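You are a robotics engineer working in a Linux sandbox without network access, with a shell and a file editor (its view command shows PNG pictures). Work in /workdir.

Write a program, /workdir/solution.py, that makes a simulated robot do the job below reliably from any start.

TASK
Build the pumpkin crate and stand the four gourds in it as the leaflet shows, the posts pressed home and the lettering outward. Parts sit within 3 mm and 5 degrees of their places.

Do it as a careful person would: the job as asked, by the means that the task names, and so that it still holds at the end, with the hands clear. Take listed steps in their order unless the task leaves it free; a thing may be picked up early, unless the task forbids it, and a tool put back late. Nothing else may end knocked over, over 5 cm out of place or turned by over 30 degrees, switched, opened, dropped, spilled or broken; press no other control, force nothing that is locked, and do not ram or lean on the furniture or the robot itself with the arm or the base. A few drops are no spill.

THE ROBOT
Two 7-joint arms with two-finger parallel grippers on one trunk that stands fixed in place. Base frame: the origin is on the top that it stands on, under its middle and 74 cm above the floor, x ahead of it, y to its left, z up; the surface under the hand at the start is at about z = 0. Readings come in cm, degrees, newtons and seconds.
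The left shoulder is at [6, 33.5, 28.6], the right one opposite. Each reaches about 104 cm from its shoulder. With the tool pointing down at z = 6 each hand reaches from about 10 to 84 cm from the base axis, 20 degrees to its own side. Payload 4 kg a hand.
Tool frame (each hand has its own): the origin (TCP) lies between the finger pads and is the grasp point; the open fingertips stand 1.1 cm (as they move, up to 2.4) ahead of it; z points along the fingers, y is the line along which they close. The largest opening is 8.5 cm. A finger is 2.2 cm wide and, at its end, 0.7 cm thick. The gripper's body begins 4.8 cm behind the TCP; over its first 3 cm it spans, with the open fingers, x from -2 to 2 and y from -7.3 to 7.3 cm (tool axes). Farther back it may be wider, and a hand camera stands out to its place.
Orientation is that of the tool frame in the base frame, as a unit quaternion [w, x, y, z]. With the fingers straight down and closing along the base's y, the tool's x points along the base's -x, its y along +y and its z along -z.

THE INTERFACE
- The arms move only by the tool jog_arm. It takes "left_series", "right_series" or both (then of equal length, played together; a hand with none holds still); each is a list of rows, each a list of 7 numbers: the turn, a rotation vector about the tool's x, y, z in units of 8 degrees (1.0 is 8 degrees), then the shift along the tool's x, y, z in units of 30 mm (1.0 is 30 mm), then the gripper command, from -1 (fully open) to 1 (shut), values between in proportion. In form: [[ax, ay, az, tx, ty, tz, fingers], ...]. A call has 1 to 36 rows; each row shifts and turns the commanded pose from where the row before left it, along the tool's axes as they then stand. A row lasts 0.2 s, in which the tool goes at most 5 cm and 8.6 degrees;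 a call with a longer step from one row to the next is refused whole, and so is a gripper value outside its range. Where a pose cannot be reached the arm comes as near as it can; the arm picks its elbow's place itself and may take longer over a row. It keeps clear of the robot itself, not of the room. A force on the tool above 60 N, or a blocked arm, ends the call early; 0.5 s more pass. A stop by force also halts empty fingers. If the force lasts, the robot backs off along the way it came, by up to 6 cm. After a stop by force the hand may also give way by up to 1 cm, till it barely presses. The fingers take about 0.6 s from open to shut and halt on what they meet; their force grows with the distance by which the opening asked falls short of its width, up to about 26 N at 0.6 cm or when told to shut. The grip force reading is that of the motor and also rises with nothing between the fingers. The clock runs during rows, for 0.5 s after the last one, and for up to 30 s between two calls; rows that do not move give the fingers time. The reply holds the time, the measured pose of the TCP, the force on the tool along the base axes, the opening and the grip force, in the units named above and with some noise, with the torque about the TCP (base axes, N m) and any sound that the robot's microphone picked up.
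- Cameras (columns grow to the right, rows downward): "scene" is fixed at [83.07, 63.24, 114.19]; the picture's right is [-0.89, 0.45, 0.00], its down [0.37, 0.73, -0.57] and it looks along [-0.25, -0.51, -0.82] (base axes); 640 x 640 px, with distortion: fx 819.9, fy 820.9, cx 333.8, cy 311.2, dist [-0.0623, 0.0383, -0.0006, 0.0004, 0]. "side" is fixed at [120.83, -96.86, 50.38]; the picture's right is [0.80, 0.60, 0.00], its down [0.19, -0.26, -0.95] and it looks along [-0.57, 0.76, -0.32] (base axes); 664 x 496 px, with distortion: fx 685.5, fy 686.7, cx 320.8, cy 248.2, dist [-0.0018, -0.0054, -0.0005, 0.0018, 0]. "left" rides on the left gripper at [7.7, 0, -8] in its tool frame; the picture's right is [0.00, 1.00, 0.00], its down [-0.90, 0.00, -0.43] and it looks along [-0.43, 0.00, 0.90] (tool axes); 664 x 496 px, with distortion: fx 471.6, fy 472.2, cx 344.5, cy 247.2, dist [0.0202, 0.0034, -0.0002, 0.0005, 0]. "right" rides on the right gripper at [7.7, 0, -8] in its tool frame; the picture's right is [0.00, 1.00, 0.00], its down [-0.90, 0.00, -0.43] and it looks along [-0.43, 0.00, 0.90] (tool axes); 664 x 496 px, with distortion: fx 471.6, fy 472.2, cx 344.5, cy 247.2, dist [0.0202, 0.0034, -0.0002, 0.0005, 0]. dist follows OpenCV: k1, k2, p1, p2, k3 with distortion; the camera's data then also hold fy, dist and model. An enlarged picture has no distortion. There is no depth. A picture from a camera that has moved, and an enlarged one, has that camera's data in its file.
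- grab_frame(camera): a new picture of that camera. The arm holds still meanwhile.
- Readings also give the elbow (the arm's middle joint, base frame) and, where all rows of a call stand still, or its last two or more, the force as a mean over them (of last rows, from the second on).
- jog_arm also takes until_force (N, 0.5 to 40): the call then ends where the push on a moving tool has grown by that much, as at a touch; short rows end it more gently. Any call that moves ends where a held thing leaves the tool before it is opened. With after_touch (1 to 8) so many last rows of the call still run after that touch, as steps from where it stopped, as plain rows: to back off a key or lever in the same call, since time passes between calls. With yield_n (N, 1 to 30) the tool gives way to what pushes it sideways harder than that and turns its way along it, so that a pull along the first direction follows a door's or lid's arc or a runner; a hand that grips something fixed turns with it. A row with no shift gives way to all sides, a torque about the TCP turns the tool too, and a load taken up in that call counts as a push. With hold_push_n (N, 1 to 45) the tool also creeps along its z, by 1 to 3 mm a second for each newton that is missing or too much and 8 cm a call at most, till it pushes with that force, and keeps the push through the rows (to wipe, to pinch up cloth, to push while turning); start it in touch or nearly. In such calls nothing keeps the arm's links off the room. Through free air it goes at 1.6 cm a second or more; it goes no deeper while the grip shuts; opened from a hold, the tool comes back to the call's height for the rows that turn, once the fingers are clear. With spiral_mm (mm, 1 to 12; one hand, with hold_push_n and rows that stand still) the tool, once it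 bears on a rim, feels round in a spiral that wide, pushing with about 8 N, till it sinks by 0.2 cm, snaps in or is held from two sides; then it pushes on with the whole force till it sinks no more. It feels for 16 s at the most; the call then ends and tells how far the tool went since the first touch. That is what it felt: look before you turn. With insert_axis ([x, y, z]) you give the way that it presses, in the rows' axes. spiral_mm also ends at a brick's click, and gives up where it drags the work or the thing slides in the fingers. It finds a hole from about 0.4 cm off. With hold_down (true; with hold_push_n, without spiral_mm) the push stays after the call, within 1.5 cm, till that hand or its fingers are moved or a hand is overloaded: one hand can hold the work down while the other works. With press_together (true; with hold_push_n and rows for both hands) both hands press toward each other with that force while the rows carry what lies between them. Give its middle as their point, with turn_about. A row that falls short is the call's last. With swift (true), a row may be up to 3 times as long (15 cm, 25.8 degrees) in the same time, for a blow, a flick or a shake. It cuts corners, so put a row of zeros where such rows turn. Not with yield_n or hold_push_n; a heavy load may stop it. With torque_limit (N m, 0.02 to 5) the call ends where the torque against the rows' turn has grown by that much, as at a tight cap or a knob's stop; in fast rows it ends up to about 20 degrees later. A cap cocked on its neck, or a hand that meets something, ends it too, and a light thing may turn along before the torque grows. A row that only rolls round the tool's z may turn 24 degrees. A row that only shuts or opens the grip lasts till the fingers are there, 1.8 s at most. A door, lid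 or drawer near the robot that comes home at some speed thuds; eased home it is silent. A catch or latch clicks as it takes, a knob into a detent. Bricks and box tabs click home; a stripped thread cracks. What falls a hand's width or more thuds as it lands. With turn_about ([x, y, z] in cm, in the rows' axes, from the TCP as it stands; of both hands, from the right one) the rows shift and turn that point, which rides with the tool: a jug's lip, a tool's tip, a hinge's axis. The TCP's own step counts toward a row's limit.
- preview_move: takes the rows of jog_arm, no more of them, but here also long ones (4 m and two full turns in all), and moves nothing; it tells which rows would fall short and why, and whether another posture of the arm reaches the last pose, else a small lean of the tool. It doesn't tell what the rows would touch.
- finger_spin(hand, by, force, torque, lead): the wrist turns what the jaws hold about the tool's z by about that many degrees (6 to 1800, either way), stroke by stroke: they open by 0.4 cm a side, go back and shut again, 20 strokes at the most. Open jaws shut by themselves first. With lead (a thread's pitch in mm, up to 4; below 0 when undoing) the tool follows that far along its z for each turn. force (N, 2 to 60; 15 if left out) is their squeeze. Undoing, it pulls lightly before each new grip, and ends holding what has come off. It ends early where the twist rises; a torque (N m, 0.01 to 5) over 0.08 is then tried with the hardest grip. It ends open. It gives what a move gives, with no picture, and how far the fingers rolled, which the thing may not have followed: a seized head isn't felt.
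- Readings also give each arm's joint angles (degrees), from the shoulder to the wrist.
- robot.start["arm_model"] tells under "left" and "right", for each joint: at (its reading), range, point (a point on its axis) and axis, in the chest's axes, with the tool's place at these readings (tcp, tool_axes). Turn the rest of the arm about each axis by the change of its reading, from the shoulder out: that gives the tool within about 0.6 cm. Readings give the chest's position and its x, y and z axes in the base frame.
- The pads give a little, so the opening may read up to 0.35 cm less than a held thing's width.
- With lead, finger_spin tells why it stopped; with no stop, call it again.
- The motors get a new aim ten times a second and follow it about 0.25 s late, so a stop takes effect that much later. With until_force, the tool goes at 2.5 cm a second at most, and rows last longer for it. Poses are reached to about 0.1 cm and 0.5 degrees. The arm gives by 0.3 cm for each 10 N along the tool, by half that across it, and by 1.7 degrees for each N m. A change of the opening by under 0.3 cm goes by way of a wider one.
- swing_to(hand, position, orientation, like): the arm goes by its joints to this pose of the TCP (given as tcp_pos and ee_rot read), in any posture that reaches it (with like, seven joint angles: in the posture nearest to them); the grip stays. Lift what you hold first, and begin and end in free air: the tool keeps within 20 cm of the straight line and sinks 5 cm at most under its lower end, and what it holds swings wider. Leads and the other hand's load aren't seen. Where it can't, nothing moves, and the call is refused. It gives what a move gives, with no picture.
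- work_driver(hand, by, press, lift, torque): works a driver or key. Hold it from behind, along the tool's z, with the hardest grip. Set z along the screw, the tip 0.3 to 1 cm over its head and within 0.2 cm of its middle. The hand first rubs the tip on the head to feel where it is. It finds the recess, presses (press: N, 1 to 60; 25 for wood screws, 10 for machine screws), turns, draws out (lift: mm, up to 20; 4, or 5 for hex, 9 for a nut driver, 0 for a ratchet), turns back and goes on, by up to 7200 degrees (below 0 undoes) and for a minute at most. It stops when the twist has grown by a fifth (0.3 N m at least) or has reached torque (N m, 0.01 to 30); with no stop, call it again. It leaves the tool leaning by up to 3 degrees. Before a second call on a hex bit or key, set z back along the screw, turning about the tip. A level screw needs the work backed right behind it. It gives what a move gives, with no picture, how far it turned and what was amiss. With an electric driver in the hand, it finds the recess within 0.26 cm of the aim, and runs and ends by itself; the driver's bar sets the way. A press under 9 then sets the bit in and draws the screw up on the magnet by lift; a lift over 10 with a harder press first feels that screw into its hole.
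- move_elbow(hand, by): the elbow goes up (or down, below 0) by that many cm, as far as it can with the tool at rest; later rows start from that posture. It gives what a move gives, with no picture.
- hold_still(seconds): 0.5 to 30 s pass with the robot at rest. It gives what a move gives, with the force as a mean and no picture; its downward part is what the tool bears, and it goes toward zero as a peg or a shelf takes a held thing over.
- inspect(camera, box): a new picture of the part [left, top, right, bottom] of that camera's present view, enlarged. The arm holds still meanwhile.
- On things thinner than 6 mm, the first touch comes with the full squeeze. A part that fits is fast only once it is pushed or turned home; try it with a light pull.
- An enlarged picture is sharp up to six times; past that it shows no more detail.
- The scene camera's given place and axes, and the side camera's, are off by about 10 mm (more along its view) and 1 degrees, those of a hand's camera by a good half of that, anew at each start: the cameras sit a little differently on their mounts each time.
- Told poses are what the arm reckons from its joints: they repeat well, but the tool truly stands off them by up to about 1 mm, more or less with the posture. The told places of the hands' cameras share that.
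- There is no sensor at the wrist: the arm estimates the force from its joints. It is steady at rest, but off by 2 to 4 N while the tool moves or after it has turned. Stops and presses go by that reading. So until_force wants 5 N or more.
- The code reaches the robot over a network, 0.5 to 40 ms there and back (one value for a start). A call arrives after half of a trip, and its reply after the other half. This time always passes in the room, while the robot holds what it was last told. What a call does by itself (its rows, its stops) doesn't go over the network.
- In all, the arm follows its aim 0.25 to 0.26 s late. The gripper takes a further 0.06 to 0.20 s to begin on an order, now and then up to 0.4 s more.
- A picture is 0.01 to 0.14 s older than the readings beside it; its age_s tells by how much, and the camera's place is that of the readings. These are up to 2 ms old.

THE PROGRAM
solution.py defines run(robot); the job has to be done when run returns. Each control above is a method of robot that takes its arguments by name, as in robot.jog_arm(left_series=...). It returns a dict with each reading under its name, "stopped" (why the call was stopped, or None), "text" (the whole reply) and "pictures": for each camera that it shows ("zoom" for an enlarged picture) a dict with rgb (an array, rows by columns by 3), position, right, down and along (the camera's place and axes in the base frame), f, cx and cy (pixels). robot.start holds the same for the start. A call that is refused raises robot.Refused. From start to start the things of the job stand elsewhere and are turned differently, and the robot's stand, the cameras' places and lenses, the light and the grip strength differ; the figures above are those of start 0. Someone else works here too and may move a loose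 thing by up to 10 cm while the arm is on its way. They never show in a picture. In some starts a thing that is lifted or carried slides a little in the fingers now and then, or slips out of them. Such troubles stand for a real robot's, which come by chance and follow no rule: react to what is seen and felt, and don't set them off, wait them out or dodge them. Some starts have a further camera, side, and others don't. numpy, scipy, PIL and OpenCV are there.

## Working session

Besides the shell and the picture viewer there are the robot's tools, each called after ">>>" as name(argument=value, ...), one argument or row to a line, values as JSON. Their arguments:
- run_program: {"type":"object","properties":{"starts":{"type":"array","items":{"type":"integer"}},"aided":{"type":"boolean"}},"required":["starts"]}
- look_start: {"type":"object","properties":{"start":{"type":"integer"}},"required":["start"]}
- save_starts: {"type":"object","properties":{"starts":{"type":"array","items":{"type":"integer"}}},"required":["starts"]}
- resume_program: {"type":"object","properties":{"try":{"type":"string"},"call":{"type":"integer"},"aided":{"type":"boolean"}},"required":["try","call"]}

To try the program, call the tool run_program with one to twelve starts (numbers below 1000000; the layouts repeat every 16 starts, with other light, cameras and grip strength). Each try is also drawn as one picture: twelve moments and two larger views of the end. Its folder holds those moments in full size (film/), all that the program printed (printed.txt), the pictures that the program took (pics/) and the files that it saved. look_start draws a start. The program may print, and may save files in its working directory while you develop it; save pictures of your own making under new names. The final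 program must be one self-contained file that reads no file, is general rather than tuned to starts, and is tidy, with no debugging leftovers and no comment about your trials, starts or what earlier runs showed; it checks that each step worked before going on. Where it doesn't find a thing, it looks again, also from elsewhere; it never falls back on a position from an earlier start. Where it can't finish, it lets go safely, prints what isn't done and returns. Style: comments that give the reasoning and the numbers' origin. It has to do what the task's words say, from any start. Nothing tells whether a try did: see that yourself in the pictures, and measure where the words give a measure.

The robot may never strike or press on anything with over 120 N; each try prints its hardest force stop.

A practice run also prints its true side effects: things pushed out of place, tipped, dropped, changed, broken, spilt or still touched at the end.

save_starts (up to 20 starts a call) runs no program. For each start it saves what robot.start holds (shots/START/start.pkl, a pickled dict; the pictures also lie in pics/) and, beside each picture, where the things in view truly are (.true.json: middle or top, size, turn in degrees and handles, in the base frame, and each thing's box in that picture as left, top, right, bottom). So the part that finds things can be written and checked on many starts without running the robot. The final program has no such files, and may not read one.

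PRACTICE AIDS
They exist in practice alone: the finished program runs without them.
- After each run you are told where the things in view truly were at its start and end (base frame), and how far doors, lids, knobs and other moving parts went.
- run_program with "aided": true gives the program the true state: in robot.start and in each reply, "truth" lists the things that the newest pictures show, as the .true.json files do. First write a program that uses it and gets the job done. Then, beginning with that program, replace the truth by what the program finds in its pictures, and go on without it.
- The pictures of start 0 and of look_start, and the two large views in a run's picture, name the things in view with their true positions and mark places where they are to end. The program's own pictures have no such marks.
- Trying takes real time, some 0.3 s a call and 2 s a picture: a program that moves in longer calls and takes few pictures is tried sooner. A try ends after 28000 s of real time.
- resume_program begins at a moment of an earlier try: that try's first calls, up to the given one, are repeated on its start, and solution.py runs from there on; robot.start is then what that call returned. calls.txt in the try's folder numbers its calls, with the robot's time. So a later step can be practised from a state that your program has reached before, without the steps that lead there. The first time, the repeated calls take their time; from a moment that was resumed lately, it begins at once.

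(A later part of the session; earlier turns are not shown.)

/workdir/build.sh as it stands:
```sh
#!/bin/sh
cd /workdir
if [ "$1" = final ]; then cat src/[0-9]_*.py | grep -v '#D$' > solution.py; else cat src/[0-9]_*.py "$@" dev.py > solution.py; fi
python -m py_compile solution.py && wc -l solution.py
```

```bash
cd /workdir && sed -n 330,580p src/5_job.py
```

```text
class Job(Assembly):
    """Does the steps in order. After a failed one it finds the part again, stands it up
    if need be, and repeats the step."""

    def stands(self, arm, part, held, berth):
        """Poses of the tool, best first, that stand the part on a free spot: a plate beside a
        slot, anything else on the table 5 cm left of its board, where a level hand has room."""
        kind, board = part.kind, part.board
        if kind.plate:
            xs = [slot + way for slot in np.arange(-12.5, 13, 5) for way in (1.4, -1.4)]
            spots = [pose((x, 0, 0), 90) for x in sorted(xs, key=lambda x: abs(x - part.home[0, 3]))[:4]]
        else:
            side = np.sign(board.T[1, 1]) * (board.width / 2 + 5)
            spots = [pose((x, side, kind.below - board.thickness)) for x in (0, 7, -7)]
        found = []
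        for (rank, spot), yaw in itertools.product(enumerate(spots), range(0, 360, 180 if kind.plate else 15)):
            tool = board.T @ spot @ pose(yaw=yaw) @ inv(held)
            # A tilted left hand does best pointing to the right, as its elbow bends that way.
            cost = rank / 4 + abs(arm.angles(tool)[0]) / 360 - 4 * (tool[:2, 2] @ (0.25, -1)) * (not kind.plate)
            if slant(-tool[:3, 2]) < 90 and arm.in_range(tool) and arm.in_range(at_height(tool, SWING_HEIGHT)):
                found.append((cost, tool))
        return (tool for _, tool in sorted(found, key=lambda pair: pair[0]) if berth(tool, kind.opening) >= 0.3)

    def set_aside(self, part):
        """Stand the held part on a free spot. If the grasp doesn't allow that, lay it down
        beside the board, from where it can be grasped better."""
        arm = part.hand
        self.lift(arm, SWING_HEIGHT)
        board = self.boards[arm is self.right]
        open_table = hand_pose(board.T[:3, 3] + (0, arm.sign * (board.width / 2 + 7), 1.8))
        stands = self.stands(arm, part, part.held, self.room(part)) if board is part.board else ()
        for tool in [*itertools.islice(stands, 3), open_table]:
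            if arm.swing(arm.above(tool, SWING_HEIGHT)) and arm.reaches(tool):
                break
        else:
            raise Trouble(f"there is no place to put the {part} down")
        if arm.move(shifted(tool, (0, 0, 2)), step=0.5, settle=0, until_force=8):
            arm.move(shifted(tool, (0, 0, -0.7)), step=0.15, settle=0, until_force=6)
        print('   ASIDE', (arm.T @ part.held)[:3, 3], round(slant((arm.T @ part.held)[:3, 2]), 1), arm.T[2, 3] - tool[2, 3], arm.opening, arm.force)  #D
        self.release(arm, part)

    def release(self, arm, part):
        """Open the fingers and draw them back."""
        if part.hand is arm:
            part.hand, part.T = None, arm.T @ part.held
        arm.grip(min(max(arm.opening + 1.4, part.kind.opening), 8.5))
        if arm.aim[2, 3] < SWING_HEIGHT + 2:
            arm.move(backed(arm.aim, 7), step=1)
            arm.aim = arm.T

    def take(self, part):
        """Grasp a part that lies anyhow, by the best way that has room."""
        arm, kind, berth = part.board.arm, part.kind, self.room(part)
        ways = []
        for grasp, span, cost in grasps(kind):
            tool = part.T @ grasp
            tilt = slant(-tool[:3, 2])
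            if tilt < 50 and arm.in_range(tool) and arm.in_range(at_height(backed(tool, 7), 20)):
                room = berth(tool, span + 1.6)
                if room:
                    laid_down = not kind.plate and next(self.stands(arm, part, inv(grasp), berth), None) is None
                    awkward = (abs(arm.angles(tool)[0] + 35 * arm.sign) / 180) ** 2
                    ways.append((cost + (tilt / 30) ** 2 + awkward - 3 * room + 4 * laid_down, grasp, span))
        print('   ways', len(ways))  #D
        for _, grasp, span in sorted(ways, key=lambda way: way[0])[:6]:
            tool = part.T @ grasp
            print('   TAKE', round(_, 2), grasp[:3, 3], 'lean', round(slant(-grasp[:3, 2])), span, 'tool', tool[:3, 3], arm.angles(tool), berth(tool, span + 1.6))  #D
            if arm.swing(arm.above(backed(tool, 7), SWING_HEIGHT)) and arm.reaches(backed(tool, 7), tool):
                break
        else:
            raise Trouble(f"the {part} lies where the fingers can't get at it")
        arm.grip(span + 1.6)
        arm.go(backed(tool, 7), step=0.5, until_force=10)
        arm.align(backed(tool, 2.5), [(0, 0, 0), (0, 0, 5)], 0.1)
        # The tips may meet what it lies on a little early.
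        arm.move(tool, step=0.25, until_force=8)
        print('   at', untwist(inv(tool) @ arm.T), arm.force, arm.stopped)  #D
        if gap(arm.T, tool)[0] > 0.5:
            raise Trouble(f"the fingers met something on the way to the {part}")
        self.close_on(arm, part, grasp, span)

    def turn_up(self, part):
        """A plate held by its edges, or upside down, can't be stood up by that hand. The left
        one takes it by an end, rolls it upright, and gives it back."""
        kind, left, right = part.kind, self.left, self.right
        grasp = inv(part.held)
        # The free end is the farther one, or else the one away from the right hand's camera.
        end = -np.sign(grasp[0, 3] + grasp[0, 0])
        by_end = pose((end * (kind.half - 0.3), 0, kind.top / 2), 90 + 90 * end) @ pose(pitch=90)
        # Over the crate, pointing right and a little ahead; with its camera down the
        # wrist is in the middle of its range, and can roll 160 degrees either way.
        rolled = hand_pose((52, -2, 24), 110, -90)
        approach = inv(by_end)[:3, :3] @ grasp[:3, 2]
        roll = np.clip(-np.degrees(np.arctan2(approach[1], approach[0])), -160, 160)
        first = rolled @ pose(yaw=roll)
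        self.lift(right, SWING_HEIGHT)
        left.grip(3.0)
        offer = first @ inv(by_end) @ grasp
        print('   TURN', end, roll, offer[:3, 3], right.angles(offer))  #D
        if not (left.swing(backed(first, 9)) and right.swing(backed(offer, 6))):
            raise Trouble(f"the hands can't meet to turn the {part} over")
        right.go(offer, step=2)
        if not self.holds(part):
            raise Trouble(f"the {part} slipped out of the fingers")
        part.T = right.T @ part.held
        left.go(backed(part.T @ by_end, 4), step=2)
        left.align(backed(part.T @ by_end, 4), [(0, 0, 0)], 0.1)
        left.go(part.T @ by_end, step=0.5, until_force=8)
        self.close_on(left, part, by_end, THICKNESS)
        self.release(right, part)
        left.go(*(rolled @ pose(yaw=angle) for angle in np.linspace(roll, 0, 21)[1:]))
        part.T = left.T @ part.held
        # With its camera away from the left hand.
        if part.T[1, 0] > 0:
            part.T, part.held, part.letters = part.T @ pose(yaw=180), part.held @ pose(yaw=180), -part.letters
        right.grip(kind.opening)
        self.pick(right, part)
        self.release(left, part)

    def empty_hands(self, part):
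        """Both hands let go safely and get out of the way; the one with the part goes last."""
        for arm in sorted((self.left, self.right), key=lambda arm: arm is part.hand):
            arm.aim = arm.T
            arm.play(arm.still(4), arm.aim)
            if arm is part.hand and self.holds(part):
                self.set_aside(part)
            else:
                self.release(arm, part)
            arm.park()

    def offset(self, part, place):
        """How far the part's corners are from their places: sideways and upward."""
        kind, goal = part.kind, self.floor @ place
        corners = [(x * kind.half, 0, z) for x in (1, -1) for z in (0, min(kind.top, POST_HEIGHT))]
        moved = apply(inv(goal) @ turned(part.T, kind.period, heading(goal)), corners) - corners
        return np.linalg.norm(moved[:, :2], axis=1).max(), moved[:, 2].max()

    def ready(self, part):
        """Whether the part stands so that its step can begin as usual. A gourd's tilt is seen
        only roughly, and for a plate the left hand needs the room left of the crate."""
        kind, arm = part.kind, part.board.arm
        if slant(part.T[:3, 2]) > (12 if kind is GOURD else 3):
            return False
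        lying, part.T = part.T, upright(part.T @ pose(kind.middle)) @ pose(-kind.middle)
        T, room = self.roomiest(part)
        if room >= 0.3 and arm.ceiling(T @ hand_pose((0, 0, 0))) > 20 and not (kind.plate and T[1, 3] > self.floor[1, 3] - 8):
            return True
        part.T = lying
        return False

    def recover(self, part, place):
        """Returns True if the part turns out to be in its place, and False once it is ready
        to be fetched again."""
        kind, arm = part.kind, part.board.arm
        picked_at, pressed, part.place = part.T[:3, 3], part.place is not None, None
        self.empty_hands(part)
        self.find_board(part.board, part)
        spots = [picked_at, self.floor[:3, 3], part.board.T[:3, 3] + (0, 10 * arm.sign, 0)]
        for _ in range(3):
            self.locate(part, place, [apply(part.T, kind.middle)] + spots)
            sideways, high = self.offset(part, place)
            print('   offset', round(sideways, 2), round(high, 2))  #D
            entered = high < (POST_HEIGHT - place[2, 3] - 0.5 if kind.plate else TENON_LENGTH - 0.1)
            if sideways < 0.45 and (high < 0.2 or entered and not pressed):
                part.place, part.T = place, self.floor @ place
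                return True
            if self.ready(part):
                return False
            self.take(part)
            if kind.plate and slant(-inv(part.held)[:3, 2]) > 45:
                self.turn_up(part)
            self.set_aside(part)
            self.empty_hands(part)
        raise Trouble(f"the {part} could not be stood up")

    def seat(self, part):
        """Finish a part that has fallen into its place."""
        if part.kind is POST:
            self.seat_post(part)
        elif part.kind.plate:
            self.right.park()
            self.watch(part.place)
            self.seat_wall(part)
        else:
            self.left.travel(part.T @ hand_pose((0, 0, 16)), 18)
            if not self.gourd_seated(part, [self.look(self.left)]):
                raise Trouble(f"the {part} does not stand in its seat")

    def install(self, part, place, disturbed=False):
        put_in = {POST: self.set_post, GOURD: self.set_gourd}.get(part.kind, self.set_wall)
        self.current = part
        for attempt in range(disturbed, 7):
            try:
                if attempt and self.recover(part, place):
                    return self.seat(part)
                return put_in(part, place)
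            except Trouble as trouble:
                print(f"Setback: {trouble}")
        raise Trouble(f"the {part} could not be put in")

    def place_at(self, at, yaw):
        """A place on the floor, turned so that a hand's camera looks from the far right: there
        it is clear of the leaflet and out of the watching hand's view."""
        return inv(self.floor) @ turned(self.floor @ pose(at, yaw), 180, -35)

    def build(self):
        self.survey()
        for socket in sorted(SOCKETS):
            self.install(self.waiting(POST)[0], self.place_at((*socket, 0), 90))
        u, v = SOCKETS[0]
        self.watch(pose((u, 0, 0)))
        for way in (1, -1):
            self.install(self.waiting(PANEL)[0], self.place_at((way * u, 0, 0), 90))
        for (colour, z), way in itertools.product(((None, 0), ("teal", SLAT.top)), (1, -1)):
            self.install(self.waiting(SLAT, colour)[0], self.place_at((0, way * v, z), 0))
        self.right.park()
        # The leaflet's view from above: green at top right and bottom left, orange between.
        for u, v in sorted(SEATS):
            gourd = self.waiting(GOURD, "green" if u * v > 0 else "orange")[0]
            self.install(gourd, self.place_at((u, v, -SEAT_DEPTH), 90))
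        # A later gourd may have knocked an earlier one.
        for gourd in self.placed(GOURD):
            self.left.travel(gourd.T @ hand_pose((0, 0, 16)), 18)
            if not self.gourd_seated(gourd, [self.look(self.left)]):
                self.install(gourd, gourd.place, disturbed=True)
        self.left.park()


def run(robot):
    job = Job(robot)
    job.current = job.parts[0]
    try:
        job.build()
        print("Done: the crate is built and the gourds stand in it.")
    except (Trouble, robot.Refused) as trouble:
        job.current.place = None
        missing = [str(part) for part in job.parts if part.place is None]
        print(f"Not done: {trouble}. Not in place: {', '.join(missing)}.")
        try:
            job.empty_hands(job.current)
        except (Trouble, robot.Refused) as trouble:
            print(f"The hands could not be cleared: {trouble}")
```

```bash
cd /workdir && ./build.sh && cp -r src src_v4a && cat e6.py e7.py
```

```text
2088 solution.py


def run(robot):
    j = Job(robot); _rnd.seed(int(robot.start['left_tcp_pos'][0] * 100))
    for arm in (j.left, j.right):
        arm.swing(hand_pose((42, 34 * arm.sign, 33), 0, 10), (0, 15, 0, 90, 0, 70, -10))
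    j.survey()
    across = lambda at: inv(j.floor) @ turned(j.floor @ pose(at, 90), 180, -35)
    along = lambda at: inv(j.floor) @ turned(j.floor @ pose(at), 180, -35)
    for socket in sorted(SOCKETS)[:2]:
        j.install(POST, None, across((*socket, 0)), j.fetch_post, j.set_post)
    j.watch = lambda place: None
    for kind, colour, place, fetch, n in ((POST, None, across((9.8, 5.8, 0)), j.fetch_post, 24), (GOURD, _rnd.choice(['orange', 'green']), across((4.3, 2.7, -.4)), j.fetch_gourd, 20),
            (PANEL, None, across((9.8, 0, 0)), j.fetch_wall, 28), (SLAT, None, along((0, 5.8, 0)), j.fetch_wall, 26), (SLAT, 'teal', along((0, 5.8, 3)), j.fetch_wall, 32)):
        part = _rnd.choice(j.waiting(kind, colour)) if kind is GOURD else j.waiting(kind, colour)[0]; arm = part.board.arm
        if kind is PANEL: j.park(j.left)
        try:
            fetch(part, place)
        except Trouble as t:
            print('skip', t); part.held = None; arm.grip(kind.opening); continue
        _drop.update(rows=_rnd.randrange(n), arm=arm); print('   plan', _drop['rows'])
        try:
            j.bring(arm, part, place, 9.5); _drop['rows'] = 0; arm.go(shifted(arm.aim, (0, 0, .2)))
        except Trouble as t:
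            print('   TROUBLE', t, arm.T[:3, 3])
        before = arm.T @ part.held; part.held = None; j.parts.remove(part)
        arm.grip(kind.opening)
        views = j.search_views(arm, arm.T[:3, 3])
        _pk.dump(dict(kind=kind.name, colour=colour, before=before, home=part.T, n=_Rec.count, floor=j.floor, boards=[b.T for b in j.boards],
                      parts=[(p.kind.name, p.colour, p.T, p.place) for p in j.parts]), open(f'drop{_Rec.count:03d}.pkl', 'wb'))


def run(robot):
    j = Job(robot); L, R = j.left, j.right
    for arm in (L, R):
        arm.swing(hand_pose((42, 34 * arm.sign, 33), 0, 10), (0, 15, 0, 90, 0, 70, -10))
    def st(tag, a):
        print(tag, a.T[:3, 3], np.round(gap(a.T, a.aim), 2), robot.last[a.side + '_joint angles'], a.elbow, a.force, a.stopped)
    def pv(a, *goals):
        rows, last = [], a.aim
        for g in goals: rows += a.rows_to(last, g, 15, 30); last = g
        r = robot.preview_move(**{a.side + '_series': rows}); print('PV', len(rows), {k: v for k, v in r.items()})
    pv(L, hand_pose((50, 30, 22), 0, 70)); pv(L, hand_pose((90, 30, 22), 0, 0)); pv(L, hand_pose((50, 30, 22), 140, 0)); pv(L, hand_pose((50, 30, 22), -210, 0))
    pv(L, hand_pose((50, 30, 22), 170, -70)); pv(L, hand_pose((50, 30, 22), -90, 70))
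    L0 = hand_pose((52, -2, 22), -70, 90)
    L.move(hand_pose((48, 10, 25), -70, 90)); st('pre', L); L.raise_elbow(); st('elbow', L)
    L.grip(2.4); L.move(L0); st('L0', L)
    for a in (-90, -180, -90, 0, 90, 180, 90):
        cur = untwist(inv(L0) @ L.aim)[5] if a == 999 else getattr(j, 'a', 0)
        L.move(*[L0 @ pose(yaw=x) for x in np.linspace(cur, a, 13)[1:]]); j.a = a; st(f'roll {a}', L)
    R.grip(7.2)
    P = L0 @ pose((0, 0, 4.9))
    for yaw in (-70, 110):
        R.travel(hand_pose(P[:3, 3] + (0, 0, 12), yaw), 34); st('R over', R)
        R.move(hand_pose(P[:3, 3] + (0, 0, 1.6), yaw), step=1, until_force=10); st('R down', R); print(robot.last['text'][:300])
        R.look(); robot.grab_frame(camera='scene')
        R.move(hand_pose(P[:3, 3] + (0, 0, 14), yaw))
    R.travel(hand_pose(P[:3, 3] + (0, 0, 14), -70), 36); R.grip(2.4)
    L.move(*[L0 @ pose(yaw=x) for x in np.linspace(90, 0, 13)[1:]]); st('roll 0', L)
    R.move(hand_pose(P[:3, 3] + (0, 0, 1.4), -70), step=1, until_force=10); st('R down', R); print(robot.last['text'][:300])
    R.look(); robot.grab_frame(camera='scene')
    L.move(L0 @ pose((0, 0, -5))); st('L back', L); L.move(L0); st('L in', L);  L.move(L0 @ pose((0, 0, -8)))
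    j.park(R); L.move(hand_pose((42, 44, 33), 0, 10)); st('park', L)
    for yaw, lean in ((-40, 70), (0, 70), (-70, 70), (140, -65), (-200, -65), (110, -65), (30, 70)):
        L.move(hand_pose((52, 40, 22), yaw, lean)); L.raise_elbow(); L.move(hand_pose((52, 40, 20), yaw, lean)); st(f'set {yaw} {lean}', L)
        pv(L, hand_pose((52, 40, 6), yaw, lean))
        L.aim = L.T; L.move(hand_pose((50, 40, 25), 0, 0)); L.raise_elbow()
```

>>> run_program(
  starts=[0,1,2,3],
)

```text
start 0: the program ran to its end; ended at 1566 s after 665 calls; force stops 0; side effects: none; picture: runs/014_start0/film.png
truly, at the start (base frame, cm): crate floor middle [47.4, -0.5, 0.9], turned 83.0 degrees; plain slat middle [64.3, -31.2, 2.0], turned 80.0 degrees; lettered slat middle [54.5, -29.5, 2.0], turned 80.0 degrees; crate end panel middle [44.6, -27.8, 3.5], turned 80.0 degrees; plain slat middle [59.4, -30.4, 2.0], turned 80.0 degrees; lettered slat middle [49.6, -28.7, 2.0], turned 80.0 degrees; crate end panel middle [39.7, -27.0, 3.5], turned 80.0 degrees; resin gourd middle [50.7, 20.4, 6.0], turned 87.0 degrees; resin gourd middle [51.2, 29.4, 6.0], turned 157.0 degrees; resin gourd middle [42.2, 20.9, 6.0], turned -133.0 degrees; resin gourd middle [42.7, 29.9, 6.0], turned -63.0 degrees; grooved corner post middle [65.2, 19.6, 4.6], turned 87.0 degrees; grooved corner post middle [65.7, 28.6, 4.6], turned 87.0 degrees; grooved corner post middle [58.7, 19.9, 4.6], turned 87.0 degrees; grooved corner post middle [59.2, 28.9, 4.6], turned 87.0 degrees; slotted slat board middle [52.0, -29.1, 0.8], turned 80.0 degrees
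truly, at the end (base frame, cm): crate floor middle [47.4, -0.2, 0.9], turned 84.0 degrees; plain slat middle [41.7, 0.5, 3.3], turned 84.0 degrees; lettered slat middle [41.7, 0.5, 6.3], turned -96.0 degrees; crate end panel middle [48.5, 9.6, 4.8], turned 174.0 degrees; plain slat middle [53.2, -0.8, 3.3], turned 84.0 degrees; lettered slat middle [53.2, -0.8, 6.3], turned 84.0 degrees; crate end panel middle [46.3, -9.9, 4.8], turned 173.0 degrees; resin gourd middle [44.3, -4.1, 5.5], turned 81.0 degrees; resin gourd middle [49.7, -4.8, 5.5], turned 149.0 degrees; resin gourd middle [45.2, 4.4, 5.5], turned -140.0 degrees; resin gourd middle [50.6, 3.9, 5.5], turned -69.0 degrees; grooved corner post middle [54.3, 8.9, 4.6], turned 84.0 degrees; grooved corner post middle [42.8, 10.2, 4.6], turned 84.0 degrees; grooved corner post middle [52.1, -10.5, 4.6], turned 84.0 degrees; grooved corner post middle [40.6, -9.3, 4.6], turned 83.0 degrees; slotted slat board middle [52.0, -29.1, 0.8], turned 80.0 degrees
Setback: the right arm was stopped in row 1 (right hand): the held thing left the tool; the commanded pose is now the measured one
Setback: the slat was not found
Setback: the slat was not found
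Done: the crate is built and the gourds stand in it.

start 1: the program ran to its end; ended at 765 s after 418 calls; force stops 0; side effects: none; picture: runs/014_start1/film.png
truly, at the start (base frame, cm): crate floor middle [46.2, -0.5, 0.9], turned 102.0 degrees; plain slat middle [63.6, -26.4, 2.0], turned 91.0 degrees; lettered slat middle [53.6, -26.6, 2.0], turned 91.0 degrees; crate end panel middle [43.6, -26.8, 3.5], turned 91.0 degrees; plain slat middle [58.6, -26.5, 2.0], turned 91.0 degrees; lettered slat middle [48.6, -26.7, 2.0], turned 91.0 degrees; crate end panel middle [38.6, -26.9, 3.5], turned 91.0 degrees; resin gourd middle [48.5, 20.0, 6.0], turned 90.0 degrees; resin gourd middle [48.5, 29.0, 6.0], turned 160.0 degrees; resin gourd middle [40.0, 20.0, 6.0], turned -130.0 degrees; resin gourd middle [40.0, 29.0, 6.0], turned -60.0 degrees; grooved corner post middle [63.0, 20.0, 4.6], turned 90.0 degrees; grooved corner post middle [63.0, 29.0, 4.6], turned 90.0 degrees; grooved corner post middle [56.5, 20.0, 4.6], turned 90.0 degrees; grooved corner post middle [56.5, 29.0, 4.6], turned 90.0 degrees; slotted slat board middle [51.1, -26.6, 0.8], turned 91.0 degrees
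truly, at the end (base frame, cm): crate floor middle [46.1, 0.0, 0.9], turned 102.0 degrees; plain slat middle [40.5, -1.2, 3.3], turned 102.0 degrees; lettered slat middle [40.5, -1.2, 6.3], turned -78.0 degrees; crate end panel middle [44.2, 9.6, 4.8], turned -168.0 degrees; plain slat middle [51.8, 1.2, 3.3], turned 102.0 degrees; lettered slat middle [51.8, 1.2, 6.3], turned 102.0 degrees; crate end panel middle [48.1, -9.7, 4.8], turned -168.0 degrees; resin gourd middle [44.4, -4.8, 5.5], turned 103.0 degrees; resin gourd middle [49.7, -3.7, 5.5], turned 172.0 degrees; resin gourd middle [42.6, 3.6, 5.5], turned -119.0 degrees; resin gourd middle [47.9, 4.8, 5.5], turned -48.0 degrees; grooved corner post middle [49.8, 10.7, 4.6], turned 101.0 degrees; grooved corner post middle [38.4, 8.4, 4.6], turned 103.0 degrees; grooved corner post middle [53.8, -8.4, 4.6], turned 102.0 degrees; grooved corner post middle [42.5, -10.8, 4.6], turned 102.0 degrees; slotted slat board middle [50.8, -26.6, 0.8], turned 91.0 degrees
Done: the crate is built and the gourds stand in it.

start 2: the program ran to its end; ended at 769 s after 424 calls; force stops 0; side effects: none; picture: runs/014_start2/film.png
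truly, at the start (base frame, cm): crate floor middle [43.0, -5.2, 0.9], turned 81.0 degrees; plain slat middle [58.1, -31.3, 2.0], turned 90.0 degrees; lettered slat middle [48.1, -31.2, 2.0], turned 90.0 degrees; crate end panel middle [38.1, -31.2, 3.5], turned 90.0 degrees; plain slat middle [53.1, -31.2, 2.0], turned 90.0 degrees; lettered slat middle [43.1, -31.2, 2.0], turned 90.0 degrees; crate end panel middle [33.1, -31.2, 3.5], turned 90.0 degrees; resin gourd middle [44.4, 19.6, 6.0], turned 90.0 degrees; resin gourd middle [44.4, 28.6, 6.0], turned 160.0 degrees; resin gourd middle [35.9, 19.6, 6.0], turned -130.0 degrees; resin gourd middle [35.8, 28.6, 6.0], turned -60.0 degrees; grooved corner post middle [58.9, 19.7, 4.6], turned 90.0 degrees; grooved corner post middle [58.8, 28.7, 4.6], turned 90.0 degrees; grooved corner post middle [52.4, 19.7, 4.6], turned 90.0 degrees; grooved corner post middle [52.3, 28.7, 4.6], turned 90.0 degrees; slotted slat board middle [45.6, -31.2, 0.8], turned 90.0 degrees
truly, at the end (base frame, cm): crate floor middle [43.0, -4.9, 0.9], turned 81.0 degrees; plain slat middle [37.3, -3.9, 3.3], turned 81.0 degrees; lettered slat middle [37.3, -4.0, 6.3], turned -99.0 degrees; crate end panel middle [44.6, 4.8, 4.8], turned 171.0 degrees; plain slat middle [48.8, -5.7, 3.3], turned 81.0 degrees; lettered slat middle [48.8, -5.7, 6.3], turned 81.0 degrees; crate end panel middle [41.5, -14.6, 4.8], turned 171.0 degrees; resin gourd middle [39.7, -8.7, 5.5], turned 82.0 degrees; resin gourd middle [45.1, -9.5, 5.5], turned 151.0 degrees; resin gourd middle [41.0, -0.2, 5.5], turned -139.0 degrees; resin gourd middle [46.3, -1.0, 5.5], turned -68.0 degrees; grooved corner post middle [50.3, 3.9, 4.6], turned 81.0 degrees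; grooved corner post middle [38.8, 5.7, 4.6], turned 81.0 degrees; grooved corner post middle [47.2, -15.5, 4.6], turned 81.0 degrees; grooved corner post middle [35.8, -13.7, 4.6], turned 81.0 degrees; slotted slat board middle [45.6, -31.2, 0.8], turned 90.0 degrees
Done: the crate is built and the gourds stand in it.

start 3: the program ran to its end; ended at 1314 s after 614 calls; force stops 0; side effects: none; picture: runs/014_start3/film.png
truly, at the start (base frame, cm): crate floor middle [47.9, 0.3, 0.9], turned 88.0 degrees; plain slat middle [63.7, -34.3, 2.0], turned 72.0 degrees; lettered slat middle [54.2, -31.2, 2.0], turned 72.0 degrees; crate end panel middle [44.7, -28.1, 3.5], turned 72.0 degrees; plain slat middle [58.9, -32.7, 2.0], turned 72.0 degrees; lettered slat middle [49.4, -29.6, 2.0], turned 72.0 degrees; crate end panel middle [39.9, -26.6, 3.5], turned 72.0 degrees; resin gourd middle [48.7, 20.5, 6.0], turned 98.0 degrees; resin gourd middle [47.5, 29.4, 6.0], turned 168.0 degrees; resin gourd middle [40.3, 19.4, 6.0], turned -122.0 degrees; resin gourd middle [39.1, 28.3, 6.0], turned -52.0 degrees; grooved corner post middle [63.1, 22.4, 4.6], turned 98.0 degrees; grooved corner post middle [61.9, 31.3, 4.6], turned 98.0 degrees; grooved corner post middle [56.6, 21.6, 4.6], turned 98.0 degrees; grooved corner post middle [55.4, 30.5, 4.6], turned 98.0 degrees; slotted slat board middle [51.8, -30.4, 0.8], turned 72.0 degrees
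truly, at the end (base frame, cm): crate floor middle [47.9, 0.7, 0.9], turned 88.0 degrees; plain slat middle [42.1, 0.9, 3.3], turned 89.0 degrees; lettered slat middle [42.2, 0.9, 6.3], turned -92.0 degrees; crate end panel middle [48.2, 10.5, 4.8], turned 179.0 degrees; plain slat middle [53.8, 0.5, 3.3], turned 88.0 degrees; lettered slat middle [53.7, 0.5, 6.3], turned 89.0 degrees; crate end panel middle [47.7, -9.2, 4.8], turned 178.0 degrees; resin gourd middle [45.1, -3.5, 5.5], turned 96.0 degrees; resin gourd middle [50.6, -3.7, 5.5], turned -164.0 degrees; resin gourd middle [45.5, 5.0, 5.5], turned -124.0 degrees; resin gourd middle [50.7, 4.9, 5.5], turned -54.0 degrees; grooved corner post middle [54.0, 10.3, 4.6], turned 89.0 degrees; grooved corner post middle [42.4, 10.6, 4.6], turned 88.0 degrees; grooved corner post middle [53.5, -9.3, 4.6], turned 88.0 degrees; grooved corner post middle [41.9, -9.0, 4.6], turned 88.0 degrees; slotted slat board middle [51.8, -30.4, 0.8], turned 72.0 degrees
Setback: the right arm was stopped in row 8 (right hand): the held thing left the tool; the commanded pose is now the measured one
Setback: the right arm was stopped (right hand): the held thing left the tool; the commanded pose is now the measured one
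Setback: the fingers closed to 0.0 cm on the teal slat
Done: the crate is built and the gourds stand in it.
```

```bash
cd /workdir && ls runs | tail -6 && grep -n -A60 'Setback: the right arm' runs/014_start0/log.txt | cut -c1-230 | head -130
```

```text
012_start8
013_start0
014_start0
014_start1
014_start2
014_start3
161:[235] Setback: the right arm was stopped in row 1 (right hand): the held thing left the tool; the commanded pose is now the measured one
162-[239]     swing left [42. 44. 33.] [  0.  -0. -10.   0.] [0.02 0.36] [-42.3, 3.6, -23.4, 99.8, -2.2, 67.5, 19.6] [ 7.39 35.11 70.59] None
163-[244]     swing right [ 42. -44.  33.] [  0.  -0. -10.   0.] [0.04 0.27] [-43.8, 3.5, -25.5, 100.0, -1.6, 67.1, 18.9] [  7.3 -35.   70.6] None
164-[246]    board [ 51.99 -29.06   1.5    0.     0.    -9.77] 0.96 290
165-[258]    crate [ 0.01  0.   -0.06] 0.93 2388 [0.   0.   0.02]
166-[258]    LOCATE slat [ 61.65 -16.81  12.19] at [ 67.1  -16.56   2.56] tilt 37 0.55 655
167-[268]    crate [-0.03  0.02  0.08] 0.9 1090 [0.01 0.01 0.05]
168-[268]    LOCATE slat [ 59.4  -30.33   0.5 ] at [ 67.25 -17.     1.41] tilt 90 0.78 494
169-[279]    crate [ 0.04 -0.02 -0.07] 0.92 2368 [0.   0.   0.02]
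170-[279]    LOCATE slat [ 67.25 -17.     1.41] at [ 67.1  -16.54   2.58] tilt 37 0.53 637
171-[290]    crate [ 0.02 -0.03  0.05] 0.92 2972 [0.   0.   0.01]
172-[290]    LOCATE slat [47.3  -0.37  1.8 ] at [41.37  0.5   2.44] tilt 127 0.63 446
173-[302]    crate [-0.03  0.08 -0.08] 0.94 480 [0.01 0.02 0.09]
174-[302]    LOCATE slat [ 51.99 -39.06   1.5 ] at [ 58.86 -30.3    1.02] tilt 28 0.0 0
175-[302] Setback: the slat was not found
176-[305]     swing left [42. 44. 33.] [  0.  -0. -10.   0.] [0.01 0.26] [-42.1, 3.6, -23.3, 99.8, -2.2, 67.5, 19.5] [ 7.4  35.08 70.6 ] None
177-[308]     swing right [ 42. -44.  33.] [  0.  -0. -10.   0.] [0.04 0.12] [-47.4, 3.9, -29.2, 99.6, -1.4, 67.5, 18.9] [  7.3  -35.3   70.61] None
178-[310]    board [ 51.98 -29.07   1.5    0.     0.    -9.81] 0.96 337
179-[322]    crate [ 0.01 -0.05  0.03] 0.92 2350 [0.   0.   0.02]
180-[322]    LOCATE slat [ 61.65 -16.81  12.19] at [ 67.1  -16.57   2.55] tilt 37 0.55 657
181-[333]    crate [-0.01  0.01  0.  ] 0.91 2311 [0.   0.   0.02]
182-[333]    LOCATE slat [ 61.65 -16.81  10.69] at [ 67.29 -16.73   2.2 ] tilt 54 0.52 571
183-[344]    crate [ 0.03 -0.04  0.02] 0.93 2977 [0.   0.   0.01]
184-[344]    LOCATE slat [47.25 -0.36  1.8 ] at [53.37 -1.4   3.31] tilt 126 0.4 355
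185-[355]    crate [-0.03  0.07 -0.06] 0.96 440 [0.01 0.02 0.09]
186-[355]    LOCATE slat [ 51.98 -39.07   1.5 ] at [ 58.95 -30.27  -0.46] tilt 12 0.64 177
187-[366]    crate [-0.02 -0.01  0.1 ] 0.93 1087 [0.01 0.01 0.05]
188-[366]    LOCATE slat [ 58.95 -30.27  -0.46] at [ 67.29 -16.87   1.38] tilt 90 0.8 506
189-[376]    crate [ 0.02 -0.03 -0.06] 0.92 2385 [0.   0.   0.02]
190-[376]    LOCATE slat [ 67.29 -16.87   1.38] at [ 67.09 -16.6    2.53] tilt 37 0.56 668
191-[376] Setback: the slat was not found
192-[379]     swing left [42. 44. 33.] [  0.  -0. -10.   0.] [0.02 0.26] [-41.9, 3.6, -23.1, 99.8, -2.2, 67.5, 19.5] [ 7.41 34.99 70.6 ] None
193-[382]     swing right [ 42. -44.  33.] [  0.  -0. -10.   0.] [0.07 0.19] [-44.0, 3.6, -25.3, 99.9, -2.0, 67.4, 19.6] [  7.29 -35.09  70.59] None
194-[384]    board [ 52.01 -29.05   1.5    0.     0.    -9.81] 0.95 334
195-[396]    crate [-0. -0.  0.] 0.92 2363 [0.   0.   0.02]
196-[396]    LOCATE slat [ 61.65 -16.81  12.19] at [ 67.33 -16.85   1.38] tilt 90 0.84 518
197-[396]    evidence [(0, np.float64(0.0)), (0, np.float64(-0.0))]
198-[396]    offset 24.75 0.58
199-[396]    ways 30
200-[396]    TAKE -0.67 [ 0.  -1.4  1.5] lean 90 3 tool [ 67.39 -16.71   2.77] [68.04  0.28  6.32  0.  ] 0.6
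201-[397]     swing right [ 67.71 -16.01  24.24] [68.04  0.28  6.32  0.  ] [0.01 0.13] [19.5, 56.2, 8.5, 28.3, -2.1, 99.9, 53.3] [ 39.21 -21.81  51.91] None
202-[401]     align 1 0.046 [-0.01  0.02  0.01 -0.26 -0.03  0.26]
203-[402]    at [ 0.06  0.02 -0.   -0.26 -0.03  0.26] [ 0.1 -0.3  0.8] None
204-[403]    grip 2.99 [ 0.4 -0.3  0.7]
205-[403]    off [ 0.02 -0.02  0.    0.26  0.03 -0.26]
206-[406]    TURN -1.0 -89.99999999999999 [ 55.04 -10.34  25.41] [-70.    -0.     0.03   0.  ]
207-[407]     swing left [48.92  6.46 24.  ] [-160.   90.    0.    0.] [0.07 0.24] [-15.9, 52.2, -15.1, 129.1, -103.7, 78.7, -87.0] [37.7  42.61 54.51] None
208-[408]     swing right [ 55.04 -10.34  31.41] [-70.    -0.     0.03   0.  ] [0.04 0.31] [27.2, 32.3, 5.2, 60.9, -2.9, 86.7, -92.5] [ 26.3  -23.19  64.12] None
209-[410]     align 0 0.088 [-0.08 -0.03 -0.03 -0.12 -0.17  0.43]
210-[412]    grip 0.59 [-1.1  0.4  0.8]
211-[412]    off [ 0.08  0.01 -0.02  0.05  0.17  0.08]
212-[420]    fit slat [ 0.    0.01  0.    0.   -0.    0.19] 0.95 38
213-[421]    grip 0.59 [-0.8 -1.6  1.1]
214-[421]    off [ 0.07  0.04 -0.    0.34 -0.09  0.07]
215-[426]     swing right [ 60.77 -30.63  27.  ] [80.19 -0.   -0.09  0.  ] [0.04 0.34] [-7.0, 36.1, -18.5, 64.5, 10.9, 81.2, 70.2] [ 30.39 -36.6   62.72] None
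216-[430]    ASIDE [ 60.94 -30.54   1.47] 0.5 -0.02668411652757463 0.59 [-1.3  1.3  0.7]
217-[436]     swing left [42. 44. 33.] [  0.  -0. -10.   0.] [0.06 0.24] [-43.4, 3.4, -24.7, 100.1, -2.0, 67.2, 19.5] [ 7.21 34.99 70.59] None
218-[441]     swing right [ 42. -44.  33.] [  0.  -0. -10.   0.] [0.05 0.15] [-45.9, 3.7, -27.5, 99.9, -1.5, 67.2, 19.0] [  7.3  -35.19  70.57] None
219-[452]    crate [-0.01  0.02  0.11] 0.9 1077 [0.01 0.01 0.05]
220-[452]    LOCATE slat [ 60.93 -30.54   2.97] at [ 60.96 -30.55   3.  ] tilt 1 0.9 647
221-[452]    evidence [(0, np.float64(1.0)), (0, np.float64(-1.0))]
```

```bash
cd /workdir && grep -n -B12 -A45 'Setback' runs/014_start3/log.txt | cut -c1-230 | head -190
```

```text
178-[252]    seen crate [ 0.07  0.08 -0.04  0.   -0.17 -0.09] 0.89 583
179-[252]    seen slat [ 0.    0.01 -0.04  0.   -0.22  0.02] 0.95 107
180-[252]     seated [-0.07 -0.  ]
181-[252] WALL teal slat [0.  5.8 3. ]
182-[257]    fit slat [0.03 0.05 0.   0.   0.   0.06] 0.97 140
183-[257]    lettering {1: [0.9599999785423279], -1: [0.20000000298023224]}
184-[263]    fit slat [0.03 0.04 0.   0.   0.   0.04] 0.97 141
185-[263]    lettering {1: [0.20999999344348907], -1: [0.9900000095367432]}
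186-[263]    watch -30 -40 [58.13 15.34 25.13]
187-[267]    fit slat [-0.   -0.03  0.    0.    0.    0.06] 1.0 32
188-[268]    grip 0.61 [-0.6  0.7  0.4]
189-[268]    off [-0.04 -0.06 -0.08  0.3  -0.21  0.15]
190:[270] Setback: the right arm was stopped in row 8 (right hand): the held thing left the tool; the commanded pose is now the measured one
191-[274]     swing left [42. 44. 33.] [  0.  -0. -10.   0.] [0.07 0.25] [-44.4, 3.6, -25.8, 100.0, -1.8, 67.1, 19.5] [ 7.3 35.1 70.6] None
192-[279]     swing right [ 42. -44.  33.] [  0.  -0. -10.   0.] [0.04 0.21] [-43.9, 3.7, -25.6, 99.7, -1.5, 67.6, 19.0] [  7.4  -35.11  70.59] None
193-[281]    board [ 51.74 -30.42   1.5    0.     0.   -17.71] 0.98 191
194-[294]    crate [ 0.07  0.08 -0.01] 0.91 610 [0.01 0.01 0.08]
195-[294]    LOCATE teal slat [ 54.12 -31.16  12.21] at [ 55.76 -31.98   1.79] tilt 89 0.97 568
196-[294]    lettering {1: [], -1: [0.05999999865889549, 0.05000000074505806, 0.05999999865889549, 0.05999999865889549, 0.05999999865889549]}
197-[294]    lettering {1: [0.05999999865889549, 0.05999999865889549, 0.05000000074505806, 0.05999999865889549, 0.07000000029802322], -1: []}
198-[294]    evidence [(np.float64(-0.2), np.float64(0.02)), (np.float64(0.2), np.float64(-0.02))]
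199-[294]    lettering {1: [], -1: [0.05999999865889549, 0.05000000074505806, 0.05999999865889549, 0.05999999865889549, 0.05999999865889549]}
200-[294]    lettering {1: [0.05999999865889549, 0.05999999865889549, 0.05000000074505806, 0.05999999865889549, 0.07000000029802322], -1: []}
201-[294]    lettering {1: [0.05999999865889549, 0.05999999865889549, 0.05000000074505806, 0.05999999865889549, 0.07000000029802322], -1: []}
202-[294]    offset 36.97 -2.96
203-[294]    ways 36
204-[294]    TAKE -0.2 [0.   2.08 1.5 ] lean 90 3 tool [ 55.81 -32.     3.87] [79.99  1.38 -0.11  0.  ] 0.6
205-[295]     swing right [ 55.98 -32.04  27.  ] [79.99  1.38 -0.11  0.  ] [0.07 0.3 ] [-7.2, 29.7, -13.2, 74.6, 6.0, 77.9, 74.1] [ 26.5  -36.09  65.2 ] None
206-[299]     align 1 0.029 [ 0.02 -0.02  0.   -0.07 -0.06 -0.1 ]
207-[300]    at [-0.05 -0.02 -0.03 -0.07 -0.06 -0.1 ] [-0.5 -0.4  0.1] None
208-[301]    grip 2.99 [-0.4 -0.3 -0.3]
209-[301]    off [0.05 0.01 0.03 0.07 0.06 0.1 ]
210-[304]    TURN -1.0 90.0 [ 55.03 -10.32  26.12] [-70.    -0.     0.06   0.  ]
211-[305]     swing left [48.92  6.46 24.  ] [ 20. -90.  -0.   0.] [0.1  0.29] [-8.7, 50.5, -5.6, 129.5, -104.9, 85.7, 91.2] [38.01 38.39 55.39] None
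212-[306]     swing right [ 55.03 -10.33  32.12] [-70.    -0.     0.06   0.  ] [ 8.84 54.03] [17.4, 31.4, 3.9, 65.1, -2.4, 84.8, -29.8] [ 27.09 -26.9   64.49] stopped (right hand): the held thing left the tool; the commanded pose 
213:[306] Setback: the right arm was stopped (right hand): the held thing left the tool; the commanded pose is now the measured one
214-[310]     swing left [42. 44. 33.] [  0.  -0. -10.   0.] [0.04 0.02] [-46.1, 3.8, -27.8, 99.7, -1.5, 67.4, 19.0] [ 7.31 35.19 70.61] None
215-[313]     swing right [ 42. -44.  33.] [  0.  -0. -10.   0.] [0.03 0.23] [-42.5, 3.6, -23.7, 99.8, -2.1, 67.5, 19.7] [  7.39 -35.09  70.62] None
216-[315]    board [ 51.72 -30.41   1.5    0.     0.   -17.71] 0.98 190
217-[327]    crate [-0.04 -0.01  0.06] 0.93 1919 [0.   0.   0.02]
218-[327]    LOCATE teal slat [ 56.56 -18.77  27.84] at [ 56.56 -18.77  27.84] tilt 90 0.0 0
219-[337]    crate [ 0.09 -0.01 -0.05] 0.91 557 [0.01 0.02 0.08]
220-[337]    LOCATE teal slat [ 54.29 -31.72   1.83] at [ 58.83 -17.31   0.39] tilt 91 0.96 646
221-[348]    crate [-0.06 -0.    0.06] 0.93 1865 [0.   0.   0.02]
222-[348]    LOCATE teal slat [ 58.83 -17.31   0.39] at [ 58.88 -17.27   0.27] tilt 88 0.99 575
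223-[348]    lettering {1: [], -1: [0.07000000029802322, 0.05999999865889549, 0.07999999821186066, 0.07999999821186066, 0.07999999821186066]}
224-[348]    lettering {1: [0.07000000029802322, 0.05999999865889549, 0.09000000357627869, 0.09000000357627869, 0.07999999821186066], -1: []}
225-[348]    evidence [(np.float64(0.2), np.float64(0.04)), (np.float64(-0.2), np.float64(-0.04))]
226-[348]    lettering {1: [], -1: [0.07000000029802322, 0.05999999865889549, 0.07999999821186066, 0.07999999821186066, 0.07999999821186066]}
227-[348]    lettering {1: [0.07000000029802322, 0.05999999865889549, 0.09000000357627869, 0.09000000357627869, 0.07999999821186066], -1: []}
228-[348]    lettering {1: [], -1: [0.07000000029802322, 0.05999999865889549, 0.07999999821186066, 0.07999999821186066, 0.07999999821186066]}
229-[348]    offset 28.45 -4.57
230-[348]    ways 16
231-[348]    TAKE 1.3 [-6.   -2.08  1.5 ] lean 90 3 tool [ 64.82 -18.2    2.34] [-9.69 -2.47  0.15  0.  ] 0.6
232-[349]    TAKE 1.49 [-6.   -2.22  1.5 ] lean 90 3 tool [ 64.82 -18.19   2.48] [-9.69 -2.47  0.15  0.  ] 0.6
233-[350]     swing right [ 64.89 -17.9   27.  ] [-9.69 -2.47  0.15  0.  ] [0.03 0.23] [22.3, 45.6, 19.0, 45.6, -11.0, 91.2, -18.5] [ 34.2  -22.09  57.92] None
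234-[355]     align 1 0.036 [ 0.03  0.02  0.01  0.15 -0.12  0.06]
235-[356]    at [-0.05 -0.03 -0.07  0.15 -0.12  0.06] [ 0.9 -0.3  0. ] None
236-[357]    grip 0.0 [1.2 2.3 4.8]
237:[357] Setback: the fingers closed to 0.0 cm on the teal slat
238-[360]     swing left [42. 44. 33.] [  0.  -0. -10.   0.] [0.01 0.02] [-46.0, 3.8, -27.7, 99.7, -1.5, 67.4, 18.9] [ 7.31 35.19 70.61] None
239-[365]     swing right [ 42. -44.  33.] [  0.  -0. -10.   0.] [0.06 0.27] [-45.5, 3.6, -27.0, 99.9, -1.8, 67.3, 19.1] [  7.22 -35.1   70.58] None
240-[367]    board [ 51.73 -30.41   1.5    0.     0.   -17.7 ] 0.98 192
241-[379]    crate [-0.05  0.01  0.03] 0.93 1865 [0.   0.   0.02]
242-[379]    LOCATE teal slat [ 58.88 -17.27   0.27] at [ 58.86 -17.67   0.25] tilt 88 0.95 621
243-[379]    lettering {1: [], -1: [0.05999999865889549, 0.07000000029802322, 0.07999999821186066, 0.09000000357627869, 0.07999999821186066]}
244-[379]    lettering {1: [0.07000000029802322, 0.05999999865889549, 0.10000000149011612, 0.09000000357627869, 0.07999999821186066], -1: []}
245-[379]    evidence [(np.float64(0.2), np.float64(0.04)), (np.float64(-0.2), np.float64(-0.04))]
246-[379]    lettering {1: [], -1: [0.05999999865889549, 0.07000000029802322, 0.07999999821186066, 0.09000000357627869, 0.07999999821186066]}
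247-[379]    lettering {1: [0.07000000029802322, 0.05999999865889549, 0.10000000149011612, 0.09000000357627869, 0.07999999821186066], -1: []}
248-[379]    lettering {1: [], -1: [0.05999999865889549, 0.07000000029802322, 0.07999999821186066, 0.09000000357627869, 0.07999999821186066]}
249-[379]    offset 28.61 -4.58
250-[379]    ways 8
251-[379]    TAKE 2.65 [-7.8  -2.08  1.5 ] lean 90 3 tool [ 66.52 -19.18   2.31] [-11.75  -2.1    0.17   0.  ] 0.3
252-[380]     swing right [ 66.59 -18.94  27.  ] [-11.75  -2.1    0.17   0.  ] [0.08 0.26] [19.7, 48.4, 18.5, 40.0, -11.9, 93.9, -19.4] [ 35.91 -22.91  56.4 ] None
253-[385]     align 1 0.089 [-0.02  0.06  0.09 -0.24 -0.17  0.3 ]
254-[386]    at [ 0.01  0.04  0.06 -0.24 -0.17  0.3 ] [-0.7  1.6  0. ] None
255-[387]    grip 2.99 [-0.9  2.2  2.2]
256-[387]    off [-0.02 -0.03  0.08  0.11  0.06 -0.19]
257-[390]    TURN 1.0 90.0 [ 57.72 -17.71  26.16] [-70.    -0.     0.06   0.  ]
258-[391]     swing left [48.92  6.46 24.  ] [ 20. -90.  -0.   0.] [0.06 0.32] [-8.9, 51.0, -5.5, 129.4, -104.6, 86.2, 91.4] [38.19 38.59 55.1 ] None
259-[392]     swing right [ 57.72 -17.72  32.16] [-70.    -0.     0.06   0.  ] [0.06 0.17] [28.9, 33.2, 25.3, 60.0, -13.5, 89.5, -77.2] [ 26.59 -22.32  63.7 ] None
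260-[394]     align 0 0.014 [-0.01 -0.03  0.01  0.17 -0.08 -0.15]
261-[396]    grip 0.61 [-1.4 -1.1  0.7]
262-[396]    off [-0.06 -0.03 -0.   -0.04  0.   -0.57]
263-[404]    fit slat [ 0.   -0.02  0.    0.    0.    0.01] 1.0 33
264-[405]    grip 0.61 [0.1 0.9 0.8]
265-[405]    off [ 0.    0.03  0.    0.13 -0.07  0.14]
266-[410]     swing right [ 55.45 -31.59  27.  ] [72.3  -0.   -0.07  0.  ] [0.03 0.21] [-14.1, 29.3, -25.8, 77.5, 12.6, 75.8, 60.2] [ 25.6 -38.5  65.4] None
267-[414]    ASIDE [ 55.5  -31.56   1.9 ] 0.3 0.39826853013290275 0.61 [-0.2  0.3  1.2]
268-[420]     swing left [42. 44. 33.] [  0.  -0. -10.   0.] [0.02 0.38] [-43.8, 3.7, -25.0, 99.8, -2.2, 67.5, 19.8] [ 7.41 35.09 70.59] None
269-[425]     swing right [ 42. -44.  33.] [  0.  -0. -10.   0.] [0.04 0.19] [-46.5, 3.8, -28.0, 99.9, -1.7, 67.3, 19.0] [  7.29 -35.2   70.58] None
270-[438]    crate [ 0.07  0.03 -0.02] 0.89 550 [0.01 0.02 0.09]
271-[438]    LOCATE teal slat [ 55.5  -31.56   3.4 ] at [ 55.47 -31.52   3.  ] tilt 0 0.93 677
272-[438]    lettering {1: [0.07000000029802322], -1: [0.9599999785423279, 0.5199999809265137]}
273-[438]    lettering {1: [0.9100000262260437, 0.4699999988079071], -1: [0.09000000357627869]}
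274-[438]    evidence [(np.float64(0.2), np.float64(1.0)), (np.float64(-0.2), np.float64(-1.0))]
275-[438]    lettering {1: [0.07000000029802322], -1: [0.9599999785423279, 0.5199999809265137]}
276-[438]    lettering {1: [0.9100000262260437, 0.4699999988079071], -1: [0.09000000357627869]}
277-[438]    lettering {1: [0.07000000029802322], -1: [0.9599999785423279, 0.5199999809265137]}
278-[438]    offset 36.36 -3.29
279-[438]    room [0.6]
280-[438] WALL teal slat [0.  5.8 3. ]
281-[445]    fit slat [-0.01  0.09  0.    0.    0.   -0.03] 1.0 248
282-[445]    lettering {1: [0.9300000071525574], -1: [0.07000000029802322]}
```

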